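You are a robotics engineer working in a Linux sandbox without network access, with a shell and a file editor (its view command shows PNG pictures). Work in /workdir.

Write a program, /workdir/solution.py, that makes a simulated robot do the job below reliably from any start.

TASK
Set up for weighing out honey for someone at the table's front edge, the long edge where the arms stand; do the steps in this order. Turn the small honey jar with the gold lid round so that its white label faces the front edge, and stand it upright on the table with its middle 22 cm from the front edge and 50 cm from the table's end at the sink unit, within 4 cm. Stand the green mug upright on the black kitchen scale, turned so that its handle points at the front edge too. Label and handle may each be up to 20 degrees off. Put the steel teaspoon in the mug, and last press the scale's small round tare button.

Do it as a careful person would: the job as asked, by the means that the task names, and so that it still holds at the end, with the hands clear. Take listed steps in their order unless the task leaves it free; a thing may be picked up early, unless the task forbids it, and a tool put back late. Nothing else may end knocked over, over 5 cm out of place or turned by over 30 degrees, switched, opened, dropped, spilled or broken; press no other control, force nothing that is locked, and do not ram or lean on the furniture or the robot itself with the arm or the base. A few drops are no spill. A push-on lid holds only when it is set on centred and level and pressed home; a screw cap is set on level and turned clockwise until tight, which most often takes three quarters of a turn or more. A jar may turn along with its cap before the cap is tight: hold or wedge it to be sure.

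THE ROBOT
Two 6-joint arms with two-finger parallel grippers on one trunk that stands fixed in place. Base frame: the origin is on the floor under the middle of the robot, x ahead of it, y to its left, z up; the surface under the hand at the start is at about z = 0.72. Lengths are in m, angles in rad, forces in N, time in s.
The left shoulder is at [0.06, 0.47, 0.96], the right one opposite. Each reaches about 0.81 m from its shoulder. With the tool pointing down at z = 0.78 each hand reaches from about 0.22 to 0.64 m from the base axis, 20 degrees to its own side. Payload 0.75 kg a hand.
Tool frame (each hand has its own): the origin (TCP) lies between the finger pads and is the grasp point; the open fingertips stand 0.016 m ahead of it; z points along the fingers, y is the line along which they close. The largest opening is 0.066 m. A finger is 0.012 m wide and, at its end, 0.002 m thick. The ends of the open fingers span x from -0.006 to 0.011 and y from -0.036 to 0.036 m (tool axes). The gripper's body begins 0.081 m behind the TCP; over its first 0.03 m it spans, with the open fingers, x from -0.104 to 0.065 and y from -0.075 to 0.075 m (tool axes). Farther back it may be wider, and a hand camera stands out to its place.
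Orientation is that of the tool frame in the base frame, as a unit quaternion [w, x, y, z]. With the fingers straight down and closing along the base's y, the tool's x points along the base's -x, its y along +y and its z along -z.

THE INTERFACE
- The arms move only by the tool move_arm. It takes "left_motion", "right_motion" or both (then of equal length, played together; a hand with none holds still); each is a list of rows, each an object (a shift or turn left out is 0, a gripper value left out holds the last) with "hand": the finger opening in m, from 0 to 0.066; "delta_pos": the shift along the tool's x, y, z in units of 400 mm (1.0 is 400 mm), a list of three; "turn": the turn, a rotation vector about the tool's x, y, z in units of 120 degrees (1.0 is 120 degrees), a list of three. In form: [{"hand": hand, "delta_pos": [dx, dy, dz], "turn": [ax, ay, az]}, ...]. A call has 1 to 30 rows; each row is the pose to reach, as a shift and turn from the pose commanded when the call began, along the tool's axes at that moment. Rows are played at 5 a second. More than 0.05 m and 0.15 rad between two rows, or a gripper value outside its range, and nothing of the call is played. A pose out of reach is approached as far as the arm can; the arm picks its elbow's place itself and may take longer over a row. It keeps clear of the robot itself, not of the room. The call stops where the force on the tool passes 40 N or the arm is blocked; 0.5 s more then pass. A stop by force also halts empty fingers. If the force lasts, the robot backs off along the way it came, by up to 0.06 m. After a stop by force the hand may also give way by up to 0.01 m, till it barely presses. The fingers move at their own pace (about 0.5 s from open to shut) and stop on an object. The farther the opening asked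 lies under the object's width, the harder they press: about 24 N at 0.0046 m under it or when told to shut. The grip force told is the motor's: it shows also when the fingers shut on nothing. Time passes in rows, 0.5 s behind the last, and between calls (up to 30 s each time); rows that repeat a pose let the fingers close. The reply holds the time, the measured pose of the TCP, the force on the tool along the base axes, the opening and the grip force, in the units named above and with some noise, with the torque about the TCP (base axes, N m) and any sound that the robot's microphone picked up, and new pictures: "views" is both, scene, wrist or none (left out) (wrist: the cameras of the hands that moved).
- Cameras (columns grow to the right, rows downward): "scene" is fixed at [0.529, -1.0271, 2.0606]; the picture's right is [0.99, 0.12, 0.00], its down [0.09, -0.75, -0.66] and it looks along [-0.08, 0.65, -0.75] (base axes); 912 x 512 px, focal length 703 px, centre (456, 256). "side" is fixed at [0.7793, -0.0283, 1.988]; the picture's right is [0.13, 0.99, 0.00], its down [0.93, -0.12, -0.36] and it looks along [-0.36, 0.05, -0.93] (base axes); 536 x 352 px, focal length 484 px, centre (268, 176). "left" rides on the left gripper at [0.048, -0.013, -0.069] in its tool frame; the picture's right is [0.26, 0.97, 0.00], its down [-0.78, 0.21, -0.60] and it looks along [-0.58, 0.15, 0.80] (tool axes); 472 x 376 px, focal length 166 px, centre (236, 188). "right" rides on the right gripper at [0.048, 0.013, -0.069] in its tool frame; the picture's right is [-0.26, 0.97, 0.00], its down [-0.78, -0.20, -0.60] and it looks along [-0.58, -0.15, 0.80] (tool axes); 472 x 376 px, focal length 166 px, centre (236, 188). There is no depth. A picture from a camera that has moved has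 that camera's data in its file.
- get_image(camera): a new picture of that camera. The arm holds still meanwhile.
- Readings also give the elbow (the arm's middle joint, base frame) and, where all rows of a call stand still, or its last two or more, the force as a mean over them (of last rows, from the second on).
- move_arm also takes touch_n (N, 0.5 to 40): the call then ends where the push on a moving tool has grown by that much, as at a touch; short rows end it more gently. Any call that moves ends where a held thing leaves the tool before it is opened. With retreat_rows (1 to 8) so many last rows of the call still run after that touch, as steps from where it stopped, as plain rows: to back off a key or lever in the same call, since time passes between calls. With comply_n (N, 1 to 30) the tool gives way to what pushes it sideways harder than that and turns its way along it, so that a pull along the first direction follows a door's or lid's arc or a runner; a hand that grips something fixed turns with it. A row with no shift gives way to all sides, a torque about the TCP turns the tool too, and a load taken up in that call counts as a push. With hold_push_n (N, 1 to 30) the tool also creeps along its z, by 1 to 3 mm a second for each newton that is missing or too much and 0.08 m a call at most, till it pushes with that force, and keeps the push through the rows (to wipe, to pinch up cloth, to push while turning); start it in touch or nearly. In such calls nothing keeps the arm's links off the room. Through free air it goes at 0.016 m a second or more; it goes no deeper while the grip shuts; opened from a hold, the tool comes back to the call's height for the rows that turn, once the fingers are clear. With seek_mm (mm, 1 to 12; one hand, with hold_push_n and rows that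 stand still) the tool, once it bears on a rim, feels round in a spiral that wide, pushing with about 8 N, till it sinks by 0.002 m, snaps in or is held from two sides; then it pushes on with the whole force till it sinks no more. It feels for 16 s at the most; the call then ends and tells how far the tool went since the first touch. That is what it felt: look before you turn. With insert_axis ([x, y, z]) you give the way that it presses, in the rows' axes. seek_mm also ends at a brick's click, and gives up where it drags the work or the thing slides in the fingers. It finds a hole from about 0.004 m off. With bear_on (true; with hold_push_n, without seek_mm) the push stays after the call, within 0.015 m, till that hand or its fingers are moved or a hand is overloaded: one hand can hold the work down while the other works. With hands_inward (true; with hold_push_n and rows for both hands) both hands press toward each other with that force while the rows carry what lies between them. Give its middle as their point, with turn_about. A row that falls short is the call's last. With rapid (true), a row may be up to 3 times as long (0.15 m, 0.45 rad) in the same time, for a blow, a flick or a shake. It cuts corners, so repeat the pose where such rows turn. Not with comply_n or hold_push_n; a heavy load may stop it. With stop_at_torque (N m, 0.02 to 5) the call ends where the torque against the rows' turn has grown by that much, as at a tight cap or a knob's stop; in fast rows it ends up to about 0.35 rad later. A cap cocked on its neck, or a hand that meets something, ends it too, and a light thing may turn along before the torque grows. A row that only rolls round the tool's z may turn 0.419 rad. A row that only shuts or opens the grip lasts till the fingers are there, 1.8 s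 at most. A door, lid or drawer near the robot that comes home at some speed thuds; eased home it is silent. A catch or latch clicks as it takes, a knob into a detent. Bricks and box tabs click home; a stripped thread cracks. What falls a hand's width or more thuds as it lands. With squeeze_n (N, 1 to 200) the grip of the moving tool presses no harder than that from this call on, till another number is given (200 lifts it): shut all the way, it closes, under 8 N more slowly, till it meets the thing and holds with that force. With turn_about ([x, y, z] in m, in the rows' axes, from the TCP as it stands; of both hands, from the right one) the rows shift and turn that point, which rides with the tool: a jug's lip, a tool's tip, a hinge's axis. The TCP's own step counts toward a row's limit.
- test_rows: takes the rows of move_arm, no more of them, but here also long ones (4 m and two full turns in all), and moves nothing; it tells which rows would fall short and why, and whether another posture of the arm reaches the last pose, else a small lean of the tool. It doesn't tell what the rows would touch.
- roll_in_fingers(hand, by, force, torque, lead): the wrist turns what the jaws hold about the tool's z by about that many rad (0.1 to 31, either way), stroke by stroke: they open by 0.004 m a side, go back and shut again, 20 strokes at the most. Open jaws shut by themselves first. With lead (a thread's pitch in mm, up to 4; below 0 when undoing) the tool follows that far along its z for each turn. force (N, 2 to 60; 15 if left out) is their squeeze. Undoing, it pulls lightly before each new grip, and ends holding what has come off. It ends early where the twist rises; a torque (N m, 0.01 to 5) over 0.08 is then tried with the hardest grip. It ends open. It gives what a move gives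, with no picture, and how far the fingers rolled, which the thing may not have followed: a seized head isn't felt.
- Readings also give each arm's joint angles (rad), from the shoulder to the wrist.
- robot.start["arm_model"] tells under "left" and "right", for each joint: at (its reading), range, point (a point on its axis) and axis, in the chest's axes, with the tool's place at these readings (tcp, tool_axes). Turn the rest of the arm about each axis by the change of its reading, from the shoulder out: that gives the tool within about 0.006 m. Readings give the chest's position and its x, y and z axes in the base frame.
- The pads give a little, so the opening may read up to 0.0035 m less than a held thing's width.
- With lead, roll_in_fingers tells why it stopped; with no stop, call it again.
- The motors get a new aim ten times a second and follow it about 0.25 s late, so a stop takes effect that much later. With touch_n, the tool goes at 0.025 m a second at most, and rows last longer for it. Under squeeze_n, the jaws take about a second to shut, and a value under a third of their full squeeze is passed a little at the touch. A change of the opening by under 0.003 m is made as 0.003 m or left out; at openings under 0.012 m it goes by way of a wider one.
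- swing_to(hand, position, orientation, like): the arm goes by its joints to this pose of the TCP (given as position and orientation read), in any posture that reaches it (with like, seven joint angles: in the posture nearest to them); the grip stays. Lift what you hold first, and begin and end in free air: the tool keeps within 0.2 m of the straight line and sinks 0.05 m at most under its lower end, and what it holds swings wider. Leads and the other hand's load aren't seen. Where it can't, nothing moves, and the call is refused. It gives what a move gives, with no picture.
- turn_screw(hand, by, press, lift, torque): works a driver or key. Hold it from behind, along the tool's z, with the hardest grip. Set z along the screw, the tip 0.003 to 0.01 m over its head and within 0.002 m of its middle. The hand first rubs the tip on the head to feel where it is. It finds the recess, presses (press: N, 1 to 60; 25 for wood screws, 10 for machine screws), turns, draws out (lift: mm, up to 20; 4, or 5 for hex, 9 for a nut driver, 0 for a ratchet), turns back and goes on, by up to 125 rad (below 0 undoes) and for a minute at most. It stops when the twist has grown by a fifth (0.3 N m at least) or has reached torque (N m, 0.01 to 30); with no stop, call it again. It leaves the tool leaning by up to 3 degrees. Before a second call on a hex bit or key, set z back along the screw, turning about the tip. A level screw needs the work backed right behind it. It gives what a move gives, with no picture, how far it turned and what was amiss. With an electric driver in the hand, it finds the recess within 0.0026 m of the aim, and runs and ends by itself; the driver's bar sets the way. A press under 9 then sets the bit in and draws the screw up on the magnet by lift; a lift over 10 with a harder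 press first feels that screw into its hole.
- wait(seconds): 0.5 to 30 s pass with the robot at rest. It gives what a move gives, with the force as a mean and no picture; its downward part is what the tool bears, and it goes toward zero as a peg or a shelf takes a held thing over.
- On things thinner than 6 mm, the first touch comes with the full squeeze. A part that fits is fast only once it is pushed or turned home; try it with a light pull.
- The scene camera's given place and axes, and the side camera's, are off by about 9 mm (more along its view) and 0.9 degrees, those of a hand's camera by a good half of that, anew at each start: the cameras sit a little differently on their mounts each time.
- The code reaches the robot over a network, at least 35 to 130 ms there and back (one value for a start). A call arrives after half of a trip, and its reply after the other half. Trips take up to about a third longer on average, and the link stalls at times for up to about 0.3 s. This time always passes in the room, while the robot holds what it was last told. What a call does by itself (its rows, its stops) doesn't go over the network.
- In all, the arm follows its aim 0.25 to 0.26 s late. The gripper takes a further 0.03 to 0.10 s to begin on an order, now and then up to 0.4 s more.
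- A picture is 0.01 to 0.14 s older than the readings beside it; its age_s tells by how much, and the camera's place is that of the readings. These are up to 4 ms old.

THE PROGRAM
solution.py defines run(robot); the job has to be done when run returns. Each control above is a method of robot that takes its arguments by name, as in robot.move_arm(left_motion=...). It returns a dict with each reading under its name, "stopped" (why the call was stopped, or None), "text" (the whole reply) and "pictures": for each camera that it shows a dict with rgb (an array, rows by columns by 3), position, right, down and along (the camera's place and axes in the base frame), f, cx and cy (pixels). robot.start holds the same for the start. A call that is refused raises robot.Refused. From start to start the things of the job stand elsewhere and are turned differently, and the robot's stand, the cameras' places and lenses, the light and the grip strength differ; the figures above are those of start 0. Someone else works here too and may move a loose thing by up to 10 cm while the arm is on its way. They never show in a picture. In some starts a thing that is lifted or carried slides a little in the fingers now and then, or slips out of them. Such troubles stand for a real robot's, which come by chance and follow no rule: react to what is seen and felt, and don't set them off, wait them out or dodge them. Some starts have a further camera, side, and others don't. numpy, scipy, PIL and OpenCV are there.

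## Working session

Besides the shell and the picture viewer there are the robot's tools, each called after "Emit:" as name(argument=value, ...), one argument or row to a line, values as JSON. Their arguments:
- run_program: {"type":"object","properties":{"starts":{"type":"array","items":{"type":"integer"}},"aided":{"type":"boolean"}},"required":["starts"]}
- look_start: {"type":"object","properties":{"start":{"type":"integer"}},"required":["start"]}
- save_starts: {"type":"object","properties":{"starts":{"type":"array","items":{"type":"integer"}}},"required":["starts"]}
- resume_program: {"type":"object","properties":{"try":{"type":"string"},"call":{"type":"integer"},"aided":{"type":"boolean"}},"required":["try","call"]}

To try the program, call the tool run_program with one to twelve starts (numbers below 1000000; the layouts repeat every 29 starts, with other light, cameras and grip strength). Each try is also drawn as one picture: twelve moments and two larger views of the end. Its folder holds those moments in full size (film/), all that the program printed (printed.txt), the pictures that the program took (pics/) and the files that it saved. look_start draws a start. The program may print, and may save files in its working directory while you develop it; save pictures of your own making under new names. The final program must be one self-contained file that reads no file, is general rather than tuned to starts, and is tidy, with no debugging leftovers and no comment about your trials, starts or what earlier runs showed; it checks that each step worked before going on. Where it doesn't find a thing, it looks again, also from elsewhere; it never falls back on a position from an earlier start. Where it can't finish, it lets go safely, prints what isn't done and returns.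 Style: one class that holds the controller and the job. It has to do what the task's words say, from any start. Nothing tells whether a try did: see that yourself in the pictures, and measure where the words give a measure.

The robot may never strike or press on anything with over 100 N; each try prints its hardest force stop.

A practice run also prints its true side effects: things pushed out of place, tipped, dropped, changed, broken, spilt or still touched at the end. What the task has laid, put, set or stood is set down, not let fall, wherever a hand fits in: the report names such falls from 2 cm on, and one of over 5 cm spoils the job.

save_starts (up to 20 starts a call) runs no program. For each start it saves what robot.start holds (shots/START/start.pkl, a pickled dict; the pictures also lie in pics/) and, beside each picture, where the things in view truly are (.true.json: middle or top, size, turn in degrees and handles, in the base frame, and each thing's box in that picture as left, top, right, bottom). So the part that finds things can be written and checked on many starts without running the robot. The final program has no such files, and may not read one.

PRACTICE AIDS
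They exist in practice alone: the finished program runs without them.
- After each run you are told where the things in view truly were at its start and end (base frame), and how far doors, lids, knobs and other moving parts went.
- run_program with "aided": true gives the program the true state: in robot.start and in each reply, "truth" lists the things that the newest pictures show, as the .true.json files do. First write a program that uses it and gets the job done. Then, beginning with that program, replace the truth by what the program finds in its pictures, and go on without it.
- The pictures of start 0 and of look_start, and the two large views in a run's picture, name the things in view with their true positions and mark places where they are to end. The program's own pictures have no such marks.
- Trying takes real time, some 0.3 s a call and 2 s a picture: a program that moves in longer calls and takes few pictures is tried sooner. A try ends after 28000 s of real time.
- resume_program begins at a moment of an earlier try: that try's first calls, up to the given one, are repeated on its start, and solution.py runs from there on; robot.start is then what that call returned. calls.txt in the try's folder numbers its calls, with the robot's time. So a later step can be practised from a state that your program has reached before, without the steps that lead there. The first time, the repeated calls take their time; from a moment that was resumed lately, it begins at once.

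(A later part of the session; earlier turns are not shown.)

```bash
cd /workdir && ls && cat build.sh && wc -l src/*
```

```text
__pycache__
base.py
build.sh
dev_ba.py
dev_common.py
dev_finger.py
dev_finger2.py
dev_model.py
dev_model2.py
dev_pose.py
exp1.py
exp2.py
exp3.py
pics
prog.py
runs
shots
solution.py
src
start0
v
#!/bin/bash
cd /workdir; cat src/*.py > prog.py; cat prog.py "$@" > solution.py; python3 -m py_compile solution.py
   36 src/a_head.py
  122 src/b_geometry.py
  186 src/c_views.py
  155 src/f_control.py
  499 total
```

```bash
cd /workdir && cat src/a_head.py src/b_geometry.py
```

```text
"""Set up for weighing out honey: jar, mug on the scale, spoon in the mug, tare.

Lengths are in m and angles in rad, in the base frame. The arms' readings are degrees off, so
the program first calibrates both arms and all cameras on the grain of the table. Each thing
is then moved in a loop of look, plan, grip, set down and look again.
"""
from itertools import combinations, product
from types import SimpleNamespace as Record

import cv2
import numpy as np
from scipy.ndimage import map_coordinates
from scipy.optimize import least_squares
from scipy.spatial.transform import Rotation

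TABLE = 0.72
HANDS = ("left", "right")
UP = np.array([0.0, 0.0, 1.0])
DEG = np.pi / 180

# The gripper in tool axes. For a finger, y counts outward from its pad.
OPEN = 0.066
TIP = np.array([0.004, 0.0, 0.0165])
FINGER_EDGE = np.array([[0.0142, 0.0162, -0.0135], [0.009, 0.0002, 0.0165],
                        [-0.0014, 0.0002, 0.0165], [-0.0156, 0.0041, -0.0235]])
FINGER_HULL = np.vstack([FINGER_EDGE, [[0.018, 0.034, -0.035], [0.02, 0.04, -0.06], [0.02, 0.005, -0.06],
                                       [-0.031, 0.006, -0.066], [-0.045, 0.008, -0.1], [-0.045, 0.045, -0.1]]])

# Friction: how far each joint trails its command, and the middle of that band.
BAND = np.array([0.003, 0.019, 0.007, 0.004, 0.005, 0.003])
SAG = np.array([0.0, -0.008, 0.001, 0.0, 0.0, 0.0])

# Where the left hand looks from at first (x, y, z, yaw, tilt); the right one mirrors it.
SURVEY = [(0.33, 0.33, 1.04, -0.1, 0.0), (0.46, 0.30, 1.02, -1.3, 0.1), (0.45, 0.16, 1.0, -2.3, -0.1),
          (0.52, 0.08, 1.0, -1.0, 0.35), (0.32, 0.04, 1.0, -0.4, 0.0), (0.47, 0.12, 0.99, 0.8, -0.15),
          (0.45, 0.2, 0.99, 0.1, -0.3)]


# ---------------------------------------------------------------- geometry and kinematics

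def wrap(angle):
    return (angle + np.pi) % (2 * np.pi) - np.pi


def heading(angle):
    """Level unit vectors in the given directions."""
    return np.stack([np.cos(angle), np.sin(angle), np.zeros(np.shape(angle))], -1)


def bearing(vector):
    return np.arctan2(vector[..., 1], vector[..., 0])


def length(vector):
    return np.linalg.norm(vector, axis=-1)


def about(axis, angle):
    """Rotation matrices about the x (0), y (1) or z (2) axis."""
    i, j = (axis + 1) % 3, (axis + 2) % 3
    turn = np.zeros(np.shape(angle) + (3, 3))
    turn[..., axis, axis] = 1
    turn[..., i, i] = turn[..., j, j] = np.cos(angle)
    turn[..., j, i] = np.sin(angle)
    turn[..., i, j] = -np.sin(angle)
    return turn


def pose(axes=np.eye(3), origin=np.zeros(3)):
    result = np.zeros(np.broadcast_shapes(np.shape(axes)[:-2], np.shape(origin)[:-1]) + (4, 4))
    result[..., :3, :3], result[..., :3, 3], result[..., 3, 3] = axes, origin, 1
    return result


def nudge(numbers):
    """The pose made of a rotation vector and a shift."""
    return pose(Rotation.from_rotvec(numbers[:3]).as_matrix(), numbers[3:6])


def shifted(frame, by):
    return pose(frame[..., :3, :3], frame[..., :3, 3] + by)


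def carry(frame, points):
    """Points given in a frame (or in each of many), in the base frame."""
    return np.asarray(points) @ np.swapaxes(frame[..., :3, :3], -1, -2) + frame[..., None, :3, 3]


def rotation_vector(frame):
    return Rotation.from_matrix(frame[..., :3, :3]).as_rotvec()


def tool_pose(tips, yaw, tilt):
    """Fingertips at `tips`, closing level; the hand camera looks toward yaw, and they lean that way by tilt."""
    axes = about(2, yaw) @ about(1, np.pi - tilt)
    return pose(axes, tips - axes @ TIP)


def make_arm(start, side):
    model = start["arm_model"][side]
    shoulder, elbow, wrist = np.array(model["point"])[[1, 3, 5]]
    upper, limits = elbow - shoulder, np.array(model["range"])[[0, 1, 3, 4, 5, 6]]
    limits[2, 0], limits[4, 0] = 0.5, 0.15  # clear of the stretched elbow and the straight wrist
    return Record(side=side, sign=1 if side == "left" else -1, shoulder=shoulder + start["chest position"],
                  links=(length(upper), length(wrist - elbow), length(model["tcp"] - wrist)), limits=limits,
                  rise=np.arcsin(upper[2] / length(upper)) + model["at"][1],
                  error=np.zeros(15), fingers=np.zeros(3), sag=SAG.copy(), opening=OPEN, command=None)


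def forward(arm, joints):
    """Tool poses at these joint angles, with the elbow's and the wrist's places."""
    q = np.moveaxis(joints, -1, 0)
    upper = about(2, q[0]) @ about(1, q[1] - arm.rise)
    fore = about(2, q[0]) @ about(1, q[1] + q[2] - np.pi / 2)
    axes = fore @ about(0, q[3]) @ about(1, q[4]) @ about(0, q[5]) @ about(1, np.pi / 2)
    elbow = arm.shoulder + arm.links[0] * upper[..., 0]
    wrist = elbow + arm.links[1] * fore[..., 0]
    return pose(axes, wrist + arm.links[2] * axes[..., 2]), elbow, wrist


def inverse(arm, tool):
    """Joint angles for tool poses. Out of reach the elbow comes out straight, beyond its limit."""
    upper, fore, hand = arm.links
    wrist = tool[..., :3, 3] - hand * tool[..., :3, 2] - arm.shoulder
    out, span, yaw = length(wrist[..., :2]), length(wrist), bearing(wrist)
    rise = np.arctan2(wrist[..., 2], out) + np.arccos(
        np.clip((upper ** 2 + span ** 2 - fore ** 2) / (2 * upper * span), -1, 1))
    slope = np.arctan2(wrist[..., 2] - upper * np.sin(rise), out - upper * np.cos(rise))
    rest = about(1, slope) @ about(2, -yaw) @ tool[..., :3, :3] @ about(1, -np.pi / 2)
    return np.stack([yaw, arm.rise - rise, np.pi / 2 - slope - arm.rise + rise,
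                     np.arctan2(rest[..., 1, 0], -rest[..., 2, 0]), np.arccos(np.clip(rest[..., 0, 0], -1, 1)),
                     np.arctan2(rest[..., 0, 1], rest[..., 0, 2])], -1)


def true_pose(arm, joints):
    """Where the tool truly is at these readings, after the calibration."""
    return shifted(forward(arm, joints + arm.error[:6])[0], arm.error[6:9]) @ pose(origin=arm.fingers)


def joints_for(arm, tool):
    """The readings at which the tool truly has these poses."""
    return inverse(arm, shifted(tool @ pose(origin=-arm.fingers), -arm.error[6:9])) - arm.error[:6]


def slack(arm, joints):
    """How far the nearest joint is from its limit."""
    return np.minimum(joints - arm.limits[:, 0], arm.limits[:, 1] - joints).min(-1)


def on_fingers(points, opening):
    """Points of one finger, on both fingers."""
    return [(points + [0, opening / 2, 0]) * [1, side, 1] for side in (-1, 1)]


def eased(count):
    """Shares of the way from 0 to 1 that start and end gently."""
    share = np.linspace(0, 1, count + 1)[1:]
    return share - 0.6 * np.sin(2 * np.pi * share) / (2 * np.pi)
```

```bash
cd /workdir && cat src/c_views.py src/f_control.py exp3.py dev_common.py
```

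```text
# ---------------------------------------------------------------- pictures

def blur(image, sigma):
    return cv2.GaussianBlur(image, (0, 0), sigma)


def project(view, points, camera=None):
    """Pixels (column, row) of points; far outside the picture for points behind the camera."""
    camera = view.pose if camera is None else camera
    seen = (points - camera[:3, 3]) @ camera[:3, :3]
    return np.where(seen[..., 2:] > 1e-3, view.centre + view.f * seen[..., :2] / np.maximum(seen[..., 2:], 1e-3), -1e4)


def sample(image, pixels):
    """Values of a picture between its pixels; 0 outside."""
    if image.ndim == 3:
        return np.stack([sample(image[..., k], pixels) for k in range(image.shape[2])], -1)
    return map_coordinates(image, [pixels[..., 1], pixels[..., 0]], order=1, mode="constant")


def level_grid(corner, shape, step, height):
    rows, columns = np.mgrid[:shape[0], :shape[1]]
    return np.stack([corner[0] + rows * step, corner[1] + columns * step, np.full(shape, height)], -1)


def remap(image, pixels):
    return cv2.remap(image, np.clip(pixels, -1e4, 1e4).astype(np.float32), None, cv2.INTER_LINEAR)


def camera_pose(view, error):
    """A camera's true pose. For a hand, error holds joint offsets, a shift of the arm and one of the mount."""
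    if view.arm is None:
        return view.mount @ nudge(error)
    return shifted(forward(view.arm, view.joints + error[:6])[0], error[6:9]) @ view.mount @ nudge(error[9:])


def lens(view):
    """A hand camera's pose in the axes of the fingers."""
    return pose(origin=-view.arm.fingers) @ view.mount @ nudge(view.arm.error[9:])


def clear_of_fingers(view):
    clear = np.ones(view.rgb.shape[:2], np.uint8)
    if view.arm is not None:
        for hull in on_fingers(FINGER_HULL, view.opening):
            cv2.fillConvexPoly(clear, cv2.convexHull(np.int32(project(view, hull, lens(view)).round())), 0)
    return cv2.erode(clear, np.ones((5, 5), np.uint8), borderValue=0).astype(np.float32)


def wood_colour(views):
    """The table's colour in one camera: the commonest one among the yellowish points of its top."""
    points = level_grid((0.25, -0.25), (50, 70), 0.01, TABLE).reshape(-1, 3)
    colours = np.vstack([sample(view.rgb, project(view, points))[sample(view.clear, project(view, points)) > 0.5]
                         for view in views])
    yellow = colours[:, :2].min(1) - colours[:, 2]
    return np.median(colours[yellow > 0.5 * np.percentile(yellow, 90)], 0)


def add_colours(view, wood):
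    """Colour measures that are 0 on the wood, whatever the camera's cast: light, blue and green."""
    colour = np.log(blur(view.rgb, 0.6) / wood + 0.06) - np.log(1.06)
    view.colour = colour
    view.light = colour.mean(2)
    view.blue = colour[..., 2] - colour[..., :2].mean(2)
    view.green = colour[..., 1] - colour[..., 0]
    view.wood = np.float32((np.abs(blur(view.blue, 1) + 0.05) < 0.25) & (np.abs(blur(view.green, 1)) < 0.12)
                           & (view.light > -1.0))


def strongest_edges(image, pixels, normals, reach):
    """Along each normal, the place where the picture rises most steeply, and by how much."""
    steps = np.arange(-reach - 1, reach + 1.01, 0.2)
    profile = sample(image, pixels[:, None] + steps[:, None] * normals[:, None])
    rise = profile[:, 10:] - profile[:, :-10]
    return pixels + steps[5:-5][rise.argmax(1)][:, None] * normals, rise.max(1)


# ---------------------------------------------------------------- calibration

def find_fingers(views):
    """Points on the fingers' outline, where one hand's pictures show them, and the outline's normals."""
    view = views[0]
    image = blur(np.percentile([each.rgb.mean(2) for each in views], 85, axis=0).astype(np.float32), 0.7)
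    points, along = [], []
    for side, edge in zip((1, -1), on_fingers(FINGER_EDGE, view.opening)):
        for a, b, shares in zip(edge, edge[1:], (np.linspace(0, 0.9, 12), np.linspace(0.25, 0.75, 5),
                                                 np.linspace(0.1, 1, 14))):
            points += [a + share * (b - a) for share in shares]
            along += [side * (b - a)] * len(shares)
    points, camera = np.array(points), lens(view)
    tangents = project(view, points + 0.01 * np.array(along), camera) - project(view, points, camera)
    normals = tangents[:, ::-1] * [1, -1] / length(tangents)[:, None]
    shifts = np.array(list(product(np.linspace(-0.012, 0.012, 17), np.linspace(-0.012, 0.012, 17),
                                   np.linspace(-0.022, 0.022, 23)))) @ camera[:3, :3].T
    pixels = project(view, points + shifts[:, None], camera)
    contrast = np.minimum(sample(image, pixels + 2 * normals) - sample(image, pixels - 2 * normals), 60)
    edges, rise = strongest_edges(image, pixels[contrast.sum(1).argmax()], normals, 4)
    return points[rise > 15], edges[rise > 15], normals[rise > 15]


def finger_misfit(view, outline, error, shift=0.0):
    points, edges, normals = outline
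    return ((project(view, points + shift, view.mount @ nudge(error[9:])) - edges) * normals).sum(1)


def table_texture(view, step, only_wood):
    """The table top as this view shows it from above, without slow changes of light, and where that is valid."""
    grid = level_grid((0.15, -0.6), (int(0.85 / step), int(1.25 / step)), step, TABLE)
    pixels, offset = project(view, grid), grid - view.pose[:3, 3]
    usable = view.clear * cv2.erode(view.wood, np.ones((3, 3), np.uint8)) if only_wood else view.clear
    valid = np.float32((remap(usable, pixels) > 0.95) & (length(offset) ** 2 / -offset[..., 2] / view.f < 0.012))
    image = remap(view.light if only_wood else view.light - view.blue, pixels) * valid
    fine, coarse = (blur(image, sigma) / (blur(valid, sigma) + 1e-6) for sigma in (1.1, 4))
    limit = 0.06 if only_wood else 0.15
    return Record(grid=grid, valid=valid, image=np.clip(fine - coarse, -limit, limit) * valid)


def match_textures(first, second, step, search, half=14):
    """Patches of one texture found in the other: both places on the table, and a 2 x 2 weight."""
    shared = cv2.blur(first.valid * second.valid, (2 * half + 1,) * 2) > 0.85
    wide, matches = half + search, []
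    for i, j in product(*(range(wide, size - wide, 18 if step < 0.002 else 9) for size in shared.shape)):
        if not shared[i, j]:
            continue
        score = cv2.matchTemplate(second.image[i - wide:i + wide + 1, j - wide:j + wide + 1],
                                  first.image[i - half:i + half + 1, j - half:j + half + 1], cv2.TM_CCORR_NORMED)
        peak = np.array(np.unravel_index(score.argmax(), score.shape))
        if score.max() < 0.55 or peak.min() == 0 or peak.max() == 2 * search:
            continue
        c = score[peak[0] - 1:peak[0] + 2, peak[1] - 1:peak[1] + 2]
        cross = (c[2, 0] + c[0, 2] - c[0, 0] - c[2, 2]) / 4
        curve = np.array([[2 * c[1, 1] - c[0, 1] - c[2, 1], cross], [cross, 2 * c[1, 1] - c[1, 0] - c[1, 2]]])
        sharpness, directions = np.linalg.eigh(curve)
        if sharpness[0] < 0.003:
            continue
        rest = np.linalg.solve(curve, [(c[2, 1] - c[0, 1]) / 2, (c[1, 2] - c[1, 0]) / 2])
        if np.abs(rest).max() < 1:
            weight = (directions * np.sqrt(sharpness / (1.02 - c[1, 1]))).T * 2 / step
            matches.append((first.grid[i, j], first.grid[i, j] + step * np.append(peak - search + rest, 0), weight))
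    return matches


def on_table(cameras, rays):
    """Where rays, given in their cameras' axes, meet the table top."""
    rays = np.einsum("nij,nj->ni", cameras[:, :3, :3], rays)
    return cameras[:, :2, 3] + rays[:, :2] * ((TABLE - cameras[:, 2, 3]) / rays[:, 2])[:, None]


def adjust_cameras(views, errors, outlines, step, search, only_wood):
    """Change the cameras' errors till the views agree about the table. Gives each camera's count of good matches."""
    textures = [table_texture(view, step, only_wood) for view in views]
    pairs, rays, weights = [], [], []
    for pair in combinations(range(len(views)), 2):
        for *places, weight in match_textures(textures[pair[0]], textures[pair[1]], step, search):
            pairs.append(pair)
            rays.append([(place - views[k].pose[:3, 3]) @ views[k].pose[:3, :3] for k, place in zip(pair, places)])
            weights.append(weight)
    if not pairs:
        return dict.fromkeys(errors, 0)
    pairs, rays, weights = np.array(pairs), np.array(rays), np.array(weights)
    mount = [0.6 * DEG] * 3 + [0.004, 0.004, 0.009]
    spread = np.concatenate([[0.3 * DEG] * 3 + [3 * DEG] * 3 + [0.007] * 3 + mount if name in HANDS
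                             else 1.7 * np.array(mount) for name in errors])
    cuts = np.cumsum([len(error) for error in errors.values()])[:-1]
    sample_view = {view.name: view for view in views}

    def misfit(numbers):
        trial = dict(zip(errors, np.split(numbers * spread, cuts)))
        cameras = np.array([camera_pose(view, trial[view.name]) for view in views])
        apart = on_table(cameras[pairs[:, 0]], rays[:, 0]) - on_table(cameras[pairs[:, 1]], rays[:, 1])
        fingers = [finger_misfit(sample_view[name], outline, trial[name]) for name, outline in outlines.items()]
        return np.concatenate([np.einsum("nij,nj->ni", weights, apart).ravel(), *fingers])

    numbers = np.concatenate(list(errors.values())) / spread
    for tolerance in np.geomspace(search, 1, 8):
        rest = misfit(numbers)
        slopes = np.array([misfit(numbers + 1e-4 * unit) - rest for unit in np.eye(len(numbers))]) / 1e-4
        trust = 0.1 / (1 + (rest / tolerance) ** 2) ** 2
        trust[2 * len(pairs):] *= 10
        numbers -= np.linalg.solve((slopes * trust) @ slopes.T + np.eye(len(numbers)), (slopes * trust) @ rest + numbers)
    for error, new in zip(errors.values(), np.split(numbers * spread, cuts)):
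        error[:] = new
    good = pairs[length(misfit(numbers)[:2 * len(pairs)].reshape(-1, 2)) < 1]
    return {name: sum(views[k].name == name for k in good.ravel()) for name in errors}


class HoneySetup:
    """The controller of both arms and the job."""

    def __init__(self, robot):
        self.robot, self.reading = robot, robot.start
        self.arms = {side: make_arm(robot.start, side) for side in HANDS}
        self.errors = {name: self.arms[name].error if name in HANDS else np.zeros(6)
                       for name in robot.start["pictures"]}
        self.wood = {}
        self.views = []
        for arm in self.arms.values():
            arm.command = self.joints(arm)

    # ------------------------------------------------------------ moving an arm

    def read_pose(self, arm):
        w, x, y, z = self.reading[arm.side + "_orientation"]
        return pose(Rotation.from_quat([x, y, z, w]).as_matrix(), self.reading[arm.side + "_position"])

    def joints(self, arm):
        return inverse(arm, self.read_pose(arm))

    def tool(self, arm):
        return true_pose(arm, self.joints(arm))

    def width(self, arm):
        return self.reading[arm.side + "_grip_width"]

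    def send(self, arm, commands, **options):
        """Play joint commands as rows, split where they lie too far apart. False if a call was stopped."""
        steps = [arm.command]
        for command in commands:
            step = np.linalg.inv(forward(arm, steps[-1])[0]) @ forward(arm, command)[0]
            parts = int(max(length(step[:3, 3]) / 0.044, length(rotation_vector(step)) / 0.135)) + 1
            steps += list(np.linspace(steps[-1], command, parts + 1)[1:])
        for first in range(1, len(steps), 22):
            chunk = np.array(steps[first:first + 22])
            moves = np.linalg.inv(forward(arm, arm.command)[0]) @ forward(arm, chunk)[0]
            rows = [{"hand": arm.opening, "delta_pos": (move[:3, 3] / 0.4).tolist(),
                     "turn": (rotation_vector(move) / (120 * DEG)).tolist()} for move in moves]
            self.reading = self.robot.move_arm(**{arm.side + "_motion": rows}, **options)
            arm.command = chunk[-1]
            if self.reading["stopped"]:
                arm.command = self.joints(arm)
                return False
        return True

    def follow(self, arm, path):
        """Go along a path of joint readings, each joint's command leading by its friction."""
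        lead, commands = np.zeros(6), []
        steps = np.diff(np.vstack([self.joints(arm), path]), axis=0)
        for joints, step in zip(path, steps):
            lead = np.clip(lead + step / 0.003, -1, 1)
            commands.append(joints + arm.sag + 0.9 * lead * BAND)
        if not self.send(arm, commands):
            return False
        slid = lead * steps[-4:].sum(0) > 0.008
        arm.sag += 0.6 * slid * (arm.command - self.joints(arm) - lead * BAND - arm.sag)
        return True

    def settle(self, arm, target, tolerance=0.0015):
        """Push the joints on that friction has left short of a pose. Gives the distance that remains."""
        goal = joints_for(arm, target)
        for _ in range(6):
            if length(self.tool(arm)[:3, 3] - target[:3, 3]) < tolerance:
                break
            joints = self.joints(arm)
            short, lead = goal - joints, arm.command - joints - arm.sag
            push = np.sign(short) * np.maximum(np.sign(short) * lead, 0.8 * BAND) + short
            if not self.send(arm, [joints + arm.sag + np.where(np.abs(short) > 0.0018, push, 0)]):
                break
        return length(self.tool(arm)[:3, 3] - target[:3, 3])

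    def relax(self, arm):
        """Put the command in the middle of the friction, so that the arm neither creeps nor presses."""
        self.send(arm, [self.joints(arm) + arm.sag])

    def swing(self, arm, goal, pace=0.11):
        """Go straight in the joints."""
        here = self.joints(arm)
        count = int(length((goal - here) * [2.5, 2.5, 1.5, 1, 1, 1]) / pace * 1.3) + 2
        return self.follow(arm, here + eased(count)[:, None] * (goal - here))

    def set_opening(self, arm, opening):
        arm.opening = opening
        self.send(arm, [self.joints(arm) + arm.sag] * 4)

    # ------------------------------------------------------------ looking

    def snap(self, name):
        """A new picture as a view."""
        arm = self.arms.get(name)
        if arm:
            self.relax(arm)
        picture = self.robot.get_image(camera=name)["pictures"][name]
        axes = Rotation.from_matrix(np.transpose([picture["right"], picture["down"], picture["along"]])).as_matrix()
        view = Record(name=name, arm=arm, rgb=np.float32(picture["rgb"]), f=picture["f"],
                      centre=np.array([picture["cx"], picture["cy"]]) - 0.5, mount=pose(axes, picture["position"]))
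        if arm:
            view.joints, view.opening = self.joints(arm), self.width(arm)
            view.mount = np.linalg.inv(self.read_pose(arm)) @ view.mount
        self.prepare(view)
        self.views.append(view)
        return view

    def prepare(self, view):
        view.pose = camera_pose(view, self.errors[view.name])
        view.clear = clear_of_fingers(view)
        if view.name in self.wood:
            add_colours(view, self.wood[view.name])

    def calibrate(self):
        """Find the errors of arms and cameras from all views so far. True if both hands are well tied in."""
        by_camera = {name: [view for view in self.views if view.name == name] for name in self.errors}
        outlines = {}
        for side, arm in self.arms.items():
            views = by_camera[side]
            mount = pose(Rotation.from_matrix([view.mount[:3, :3] for view in views]).mean().as_matrix(),
                         np.mean([view.mount[:3, 3] for view in views], 0))
            outlines[side] = find_fingers(views)
            arm.error[12:] = least_squares(
                lambda shift: finger_misfit(views[0], outlines[side], np.append(arm.error[:12], shift)),
                np.zeros(3), loss="soft_l1", x_scale=0.001).x
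        for step, search, only_wood in ((0.004, 22, False), (0.004, 8, False), (0.0015, 12, True), (0.0015, 4, True)):
            for name, views in by_camera.items():
                for view in views:
                    self.prepare(view)
                self.wood[name] = wood_colour(views)
                for view in views:
                    add_colours(view, self.wood[name])
            matches = adjust_cameras(self.views, self.errors, outlines, step, search, only_wood)
        for side, arm in self.arms.items():
            arm.fingers = least_squares(lambda shift: finger_misfit(by_camera[side][0], outlines[side], arm.error, shift),
                                        np.zeros(3), loss="soft_l1", x_scale=0.001).x
        for view in self.views:
            self.prepare(view)
        self.matches = matches
        return all(matches[side] > 300 and len(outlines[side][0]) > 40 for side in HANDS)

    def home(self, arm):
        return joints_for(arm, tool_pose(np.array([0.25, 0.5 * arm.sign, 1.07]), 0.0, 0.0))

    def survey(self, stations):
        for arm in self.arms.values():
            self.swing(arm, self.home(arm))
        for arm in self.arms.values():
            for x, y, z, yaw, tilt in stations:
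                self.swing(arm, joints_for(arm, tool_pose(np.array([x, y * arm.sign, z]), yaw * arm.sign, tilt)))
                self.snap(arm.side)
            self.swing(arm, self.home(arm))
        for name in self.errors:
            if name not in HANDS:
                self.snap(name)

import pickle
def run(robot):
    job=HoneySetup(robot); log=[]; lag=[]
    class Spy:
        start=robot.start
        def move_arm(s,**k):
            r=robot.move_arm(**k)
            if r['stopped']: print('STOP',r['stopped'])
            return r
        def get_image(s,camera):
            r=robot.get_image(camera=camera); log.append((camera,{k:v for k,v in job.reading.items() if k!='pictures'},r['pictures'][camera])); return r
    job.robot=Spy()
    f=job.follow
    def follow(arm,path):
        ok=f(arm,path); lag.append((arm.side,path,arm.command.copy(),job.joints(arm),arm.sag.copy())); return ok
    job.follow=follow
    try: job.survey(SURVEY)
    finally: pickle.dump(dict(start=robot.start,log=log,lag=lag),open('log.pkl','wb'))
import pickle, json, os, glob, numpy as np
def load(s): return pickle.load(open(f'/workdir/shots/{s}/start.pkl','rb'))
def truth(s):
    d={}
    for f in glob.glob(f'/workdir/shots/{s}/pics/*.true.json'):
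        for t in json.load(open(f))['things']: d[t['name']]=t
    return d
import cv2
from PIL import Image
from scipy.spatial.transform import Rotation as Rot
def camT(p):
    T=np.eye(4); T[:3,:3]=Rot.from_matrix(np.array([p['right'],p['down'],p['along']]).T).as_matrix(); T[:3,3]=p['position']; return T
def proj(p,X,T=None):
    T=camT(p) if T is None else T
    c=(np.atleast_2d(X)-T[:3,3])@T[:3,:3]
    return np.c_[p['cx']+p['f']*c[:,0]/c[:,2],p['cy']+p['f']*c[:,1]/c[:,2]],c[:,2]
def circle(c,r,n=48):
    a=np.linspace(0,2*np.pi,n,endpoint=False); return np.c_[c[0]+r*np.cos(a),c[1]+r*np.sin(a),np.full(n,c[2])]
def rrect(c,a,b,r,n=160):
    P=[]
    for k,(sx,sy) in enumerate([(1,1),(-1,1),(-1,-1),(1,-1)]):
        for t in np.linspace(0,np.pi/2,12): P.append([sx*(a/2-r)+r*np.cos(t+k*np.pi/2),sy*(b/2-r)+r*np.sin(t+k*np.pi/2)])
    P=np.array(P+P[:1]); s=np.r_[0,np.cumsum(np.linalg.norm(np.diff(P,axis=0),axis=1))]; u=np.linspace(0,s[-1],n,endpoint=False)
    return np.c_[c[0]+np.interp(u,s,P[:,0]),c[1]+np.interp(u,s,P[:,1]),np.full(n,c[2])]
def mugc(t):
    m=t['mug']; a=np.radians(m['yaw']); return np.array(m['centre'])-0.019*np.array([np.cos(a),np.sin(a),0])
def draw(img,p,X,T=None,k=1,col=(255,0,255)):
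    uv,z=proj(p,X,T)
    for (u,v),zz in zip(uv,z):
        if zz>0.01 and abs(u)<3000 and abs(v)<3000: cv2.circle(img,(int(round(u*k-.5)),int(round(v*k-.5))),1,col,-1)
def grid(ims,cols,path):
    h=max(i.shape[0] for i in ims); w=max(i.shape[1] for i in ims); rows=-(-len(ims)//cols)
    G=np.zeros((h*rows,w*cols,3),np.uint8)
    for i,m in enumerate(ims):
        if m.ndim==2: m=np.dstack([m]*3)
        G[(i//cols)*h:(i//cols)*h+m.shape[0],(i%cols)*w:(i%cols)*w+m.shape[1]]=m
    Image.fromarray(G).save(path)
def rectify(p,T,x0,y0,nx,ny,res,z=.72,img=None):
    K=np.array([[p['f'],0,p['cx']-.5],[0,p['f'],p['cy']-.5],[0,0,1]])
    H=K@T[:3,:3].T@np.array([[0,res,x0-T[0,3]],[res,0,y0-T[1,3]],[0,0,z-T[2,3]]])
    img=p['rgb'] if img is None else img
    o=cv2.warpPerspective(img,H,(ny,nx),flags=cv2.INTER_CUBIC|cv2.WARP_INVERSE_MAP)
    j,i=np.meshgrid(np.arange(ny),np.arange(nx)); o[(H[2,0]*j+H[2,1]*i+H[2,2])<=0]=0
    return o
```

Emit:
run_program(
  starts=[0,3,4,6,8,9],
  aided=true,
)

```text
start 0: the program ran to its end; ended at 120 s after 58 calls; force stops 0; side effects: none; picture: runs/006_start0/film.png
truly, at the start (base frame, m): honey jar middle [0.585, 0.06, 0.768], turned -52.0 degrees; pale worktable top top [0.578, 0.36, 0.72], turned -90.0 degrees; mug middle [0.489, -0.249, 0.767], turned -18.0 degrees; kitchen scale pan top [0.418, -0.05, 0.738], turned -90.0 degrees; teaspoon middle [0.367, 0.281, 0.727], turned 44.0 degrees; kitchen scale tare button middle [0.314, -0.105, 0.739], slid to -0.0 (shut 0.0, open 0.002); kitchen scale middle [0.4, -0.05, 0.729], turned -90.0 degrees; lid middle [0.585, 0.06, 0.812], turned -52.0 degrees; tear strip middle [0.671, -0.151, 0.725], turned -90.0 degrees; kettle switch middle [0.522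, 0.498, 0.937], turned to 0.0 degrees (shut 0.0, open 14.0)
truly, at the end (base frame, m): honey jar middle [0.585, 0.06, 0.768], turned -52.0 degrees; pale worktable top top [0.578, 0.36, 0.72], turned -90.0 degrees; mug middle [0.489, -0.249, 0.767], turned -18.0 degrees; kitchen scale pan top [0.418, -0.05, 0.738], turned -90.0 degrees; teaspoon middle [0.367, 0.281, 0.727], turned 44.0 degrees; kitchen scale tare button middle [0.314, -0.105, 0.739], slid to -0.0 (shut 0.0, open 0.002); kettle switch middle [0.522, 0.498, 0.937], turned to 0.0 degrees (shut 0.0, open 14.0); sponge middle [0.45, -0.72, 0.926]; kettle lid middle [0.609, 0.559, 0.926], turned to -0.0 degrees (shut 0.0, open 78.0); electric kettle middle [0.58, 0.539, 0.829], turned -145.0 degrees
truly, parts that move: kitchen scale tare button slides from 0 (shut) to 2 (open) mm: -0 at the start, -0 to -0 on the way, -0 at the end; kettle switch turns from 0 (shut) to 14 (open) degrees: 0 at the start, 0 to 0 on the way, 0 at the end; kettle lid turns from 0 (shut) to 78 (open) degrees: -0 at the start, -0 to -0 on the way, -0 at the end; top left sink unit drawer slides from 0 (shut) to 475 (open) mm: 0 at the start, 0 to 0 on the way, 0 at the end

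start 3: the program ran to its end; ended at 122 s after 58 calls; force stops 0; side effects: none; picture: runs/006_start3/film.png
truly, at the start (base frame, m): honey jar middle [0.571, 0.091, 0.768], turned 152.0 degrees; pale worktable top top [0.628, 0.31, 0.72], turned -90.0 degrees; mug middle [0.532, -0.367, 0.767], turned -142.0 degrees; kitchen scale pan top [0.468, -0.1, 0.738], turned -90.0 degrees; teaspoon middle [0.466, 0.258, 0.727], turned -6.0 degrees; kitchen scale tare button middle [0.364, -0.155, 0.739], slid to -0.0 (shut 0.0, open 0.002); lid middle [0.571, 0.091, 0.812], turned 152.0 degrees; kitchen scale middle [0.45, -0.1, 0.729], turned -90.0 degrees
truly, at the end (base frame, m): honey jar middle [0.571, 0.091, 0.768], turned 152.0 degrees; pale worktable top top [0.628, 0.31, 0.72], turned -90.0 degrees; mug middle [0.532, -0.367, 0.767], turned -142.0 degrees; kitchen scale pan top [0.468, -0.1, 0.738], turned -90.0 degrees; teaspoon middle [0.466, 0.258, 0.727], turned -6.0 degrees; kitchen scale tare button middle [0.364, -0.155, 0.739], slid to -0.0 (shut 0.0, open 0.002); kettle switch middle [0.572, 0.448, 0.937], turned to 0.0 degrees (shut 0.0, open 14.0); sponge middle [0.5, -0.77, 0.926]; kettle lid middle [0.659, 0.509, 0.926], turned to -0.0 degrees (shut 0.0, open 78.0)
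truly, parts that move: kitchen scale tare button slides from 0 (shut) to 2 (open) mm: -0 at the start, -0 to -0 on the way, -0 at the end; kettle switch turns from 0 (shut) to 14 (open) degrees: 0 at the start, 0 to 0 on the way, 0 at the end; kettle lid turns from 0 (shut) to 78 (open) degrees: -0 at the start, -0 to -0 on the way, -0 at the end

start 4: the program ran to its end; ended at 118 s after 56 calls; force stops 0; side effects: none; picture: runs/006_start4/film.png
truly, at the start (base frame, m): honey jar middle [0.531, 0.15, 0.768], turned 11.0 degrees; pale worktable top top [0.578, 0.36, 0.72], turned -90.0 degrees; mug middle [0.474, -0.272, 0.767], turned -104.0 degrees; kitchen scale pan top [0.418, -0.05, 0.738], turned -90.0 degrees; teaspoon middle [0.374, 0.257, 0.727], turned -83.0 degrees; kitchen scale tare button middle [0.314, -0.105, 0.739], slid to -0.0 (shut 0.0, open 0.002); kettle switch middle [0.522, 0.498, 0.937], turned to 0.0 degrees (shut 0.0, open 14.0); kettle lid middle [0.609, 0.559, 0.926], turned to -0.0 degrees (shut 0.0, open 78.0); electric kettle middle [0.58, 0.539, 0.829], turned -145.0 degrees; kitchen scale middle [0.4, -0.05, 0.729], turned -90.0 degrees
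truly, at the end (base frame, m): honey jar middle [0.531, 0.15, 0.768], turned 11.0 degrees; pale worktable top top [0.578, 0.36, 0.72], turned -90.0 degrees; mug middle [0.474, -0.272, 0.767], turned -104.0 degrees; kitchen scale pan top [0.418, -0.05, 0.738], turned -90.0 degrees; teaspoon middle [0.374, 0.257, 0.727], turned -83.0 degrees; kitchen scale tare button middle [0.314, -0.105, 0.739], slid to -0.0 (shut 0.0, open 0.002); kettle switch middle [0.522, 0.498, 0.937], turned to 0.0 degrees (shut 0.0, open 14.0); sponge middle [0.45, -0.72, 0.926]; kettle lid middle [0.609, 0.559, 0.926], turned to -0.0 degrees (shut 0.0, open 78.0)
truly, parts that move: kitchen scale tare button slides from 0 (shut) to 2 (open) mm: -0 at the start, -0 to -0 on the way, -0 at the end; kettle switch turns from 0 (shut) to 14 (open) degrees: 0 at the start, 0 to 0 on the way, 0 at the end; kettle lid turns from 0 (shut) to 78 (open) degrees: -0 at the start, -0 to -0 on the way, -0 at the end; top left sink unit drawer slides from 0 (shut) to 475 (open) mm: 0 at the start, 0 to 0 on the way, 0 at the end

start 6: the program ran to its end; ended at 118 s after 57 calls; force stops 0; side effects: none; picture: runs/006_start6/film.png
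truly, at the start (base frame, m): honey jar middle [0.588, -0.185, 0.768], turned 170.0 degrees; pale worktable top top [0.578, 0.16, 0.72], turned -90.0 degrees; mug middle [0.507, -0.459, 0.767], turned -6.0 degrees; kitchen scale pan top [0.418, -0.25, 0.738], turned -90.0 degrees; teaspoon middle [0.452, 0.157, 0.727], turned 15.0 degrees; kitchen scale tare button middle [0.314, -0.305, 0.739], slid to -0.0 (shut 0.0, open 0.002); kitchen scale middle [0.4, -0.25, 0.729], turned -90.0 degrees; kettle switch middle [0.522, 0.298, 0.937], turned to 0.0 degrees (shut 0.0, open 14.0); lid middle [0.588, -0.185, 0.812], turned 170.0 degrees
truly, at the end (base frame, m): honey jar middle [0.588, -0.185, 0.768], turned 170.0 degrees; pale worktable top top [0.578, 0.16, 0.72], turned -90.0 degrees; mug middle [0.507, -0.459, 0.767], turned -6.0 degrees; kitchen scale pan top [0.418, -0.25, 0.738], turned -90.0 degrees; teaspoon middle [0.452, 0.157, 0.727], turned 15.0 degrees; kitchen scale tare button middle [0.314, -0.305, 0.739], slid to -0.0 (shut 0.0, open 0.002); kettle switch middle [0.522, 0.298, 0.937], turned to 0.0 degrees (shut 0.0, open 14.0); kettle lid middle [0.609, 0.359, 0.926], turned to -0.0 degrees (shut 0.0, open 78.0)
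truly, parts that move: kitchen scale tare button slides from 0 (shut) to 2 (open) mm: -0 at the start, -0 to -0 on the way, -0 at the end; kettle switch turns from 0 (shut) to 14 (open) degrees: 0 at the start, 0 to 0 on the way, 0 at the end; kettle lid turns from 0 (shut) to 78 (open) degrees: -0 at the start, -0 to -0 on the way, -0 at the end

start 8: the program ran to its end; ended at 118 s after 58 calls; force stops 0; side effects: none; picture: runs/006_start8/film.png
truly, at the start (base frame, m): honey jar middle [0.572, 0.023, 0.768], turned 139.0 degrees; pale worktable top top [0.578, 0.36, 0.72], turned -90.0 degrees; mug middle [0.477, -0.307, 0.767], turned 112.0 degrees; kitchen scale pan top [0.418, -0.05, 0.738], turned -90.0 degrees; teaspoon middle [0.317, 0.3, 0.727], turned 167.0 degrees; kitchen scale tare button middle [0.314, -0.105, 0.739], slid to -0.0 (shut 0.0, open 0.002); lid middle [0.572, 0.023, 0.812], turned 139.0 degrees; kitchen scale middle [0.4, -0.05, 0.729], turned -90.0 degrees; tear strip middle [0.672, -0.25, 0.725], turned -90.0 degrees; tear strip middle [0.671, -0.15, 0.725], turned -90.0 degrees; drink sachet middle [0.713, -0.25, 0.725], turned -90.0 degrees; drink sachet middle [0.712, -0.15, 0.725], turned -90.0 degrees
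truly, at the end (base frame, m): honey jar middle [0.572, 0.023, 0.768], turned 139.0 degrees; pale worktable top top [0.578, 0.36, 0.72], turned -90.0 degrees; mug middle [0.477, -0.307, 0.767], turned 112.0 degrees; kitchen scale pan top [0.418, -0.05, 0.738], turned -90.0 degrees; teaspoon middle [0.317, 0.3, 0.727], turned 167.0 degrees; kitchen scale tare button middle [0.314, -0.105, 0.739], slid to -0.0 (shut 0.0, open 0.002); kettle switch middle [0.522, 0.498, 0.937], turned to 0.0 degrees (shut 0.0, open 14.0); sponge middle [0.45, -0.72, 0.926]; kettle lid middle [0.609, 0.559, 0.926], turned to -0.0 degrees (shut 0.0, open 78.0); electric kettle middle [0.58, 0.539, 0.829], turned -145.0 degrees
truly, parts that move: kitchen scale tare button slides from 0 (shut) to 2 (open) mm: -0 at the start, -0 to -0 on the way, -0 at the end; kettle switch turns from 0 (shut) to 14 (open) degrees: 0 at the start, 0 to 0 on the way, 0 at the end; kettle lid turns from 0 (shut) to 78 (open) degrees: -0 at the start, -0 to -0 on the way, -0 at the end; top left sink unit drawer slides from 0 (shut) to 475 (open) mm: 0 at the start, 0 to 0 on the way, 0 at the end

start 9: the program ran to its end; ended at 118 s after 56 calls; force stops 0; side effects: none; picture: runs/006_start9/film.png
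truly, at the start (base frame, m): honey jar middle [0.638, 0.11, 0.768], turned -19.0 degrees; pale worktable top top [0.628, 0.41, 0.72], turned -90.0 degrees; mug middle [0.501, -0.277, 0.767], turned 162.0 degrees; kitchen scale pan top [0.468, 0.0, 0.738], turned -90.0 degrees; teaspoon middle [0.461, 0.311, 0.727], turned -16.0 degrees; kitchen scale tare button middle [0.364, -0.055, 0.739], slid to -0.0 (shut 0.0, open 0.002); kettle switch middle [0.572, 0.548, 0.937], turned to 0.0 degrees (shut 0.0, open 14.0); kettle lid middle [0.659, 0.609, 0.926], turned to -0.0 degrees (shut 0.0, open 78.0); kitchen scale middle [0.45, 0.0, 0.729], turned -90.0 degrees; electric kettle middle [0.63, 0.589, 0.829], turned -145.0 degrees
truly, at the end (base frame, m): honey jar middle [0.638, 0.11, 0.768], turned -19.0 degrees; pale worktable top top [0.628, 0.41, 0.72], turned -90.0 degrees; mug middle [0.501, -0.277, 0.767], turned 162.0 degrees; kitchen scale pan top [0.468, 0.0, 0.738], turned -90.0 degrees; teaspoon middle [0.461, 0.311, 0.727], turned -16.0 degrees; kitchen scale tare button middle [0.364, -0.055, 0.739], slid to -0.0 (shut 0.0, open 0.002); sponge middle [0.5, -0.67, 0.926]; kettle switch middle [0.572, 0.548, 0.937], turned to 0.0 degrees (shut 0.0, open 14.0)
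truly, parts that move: kitchen scale tare button slides from 0 (shut) to 2 (open) mm: -0 at the start, -0 to -0 on the way, -0 at the end; kettle switch turns from 0 (shut) to 14 (open) degrees: 0 at the start, 0 to 0 on the way, 0 at the end; kettle lid turns from 0 (shut) to 78 (open) degrees: -0 at the start, -0 to -0 on the way, -0 at the end; top left sink unit drawer slides from 0 (shut) to 475 (open) mm: 0 at the start, 0 to 0 on the way, 0 at the end
```

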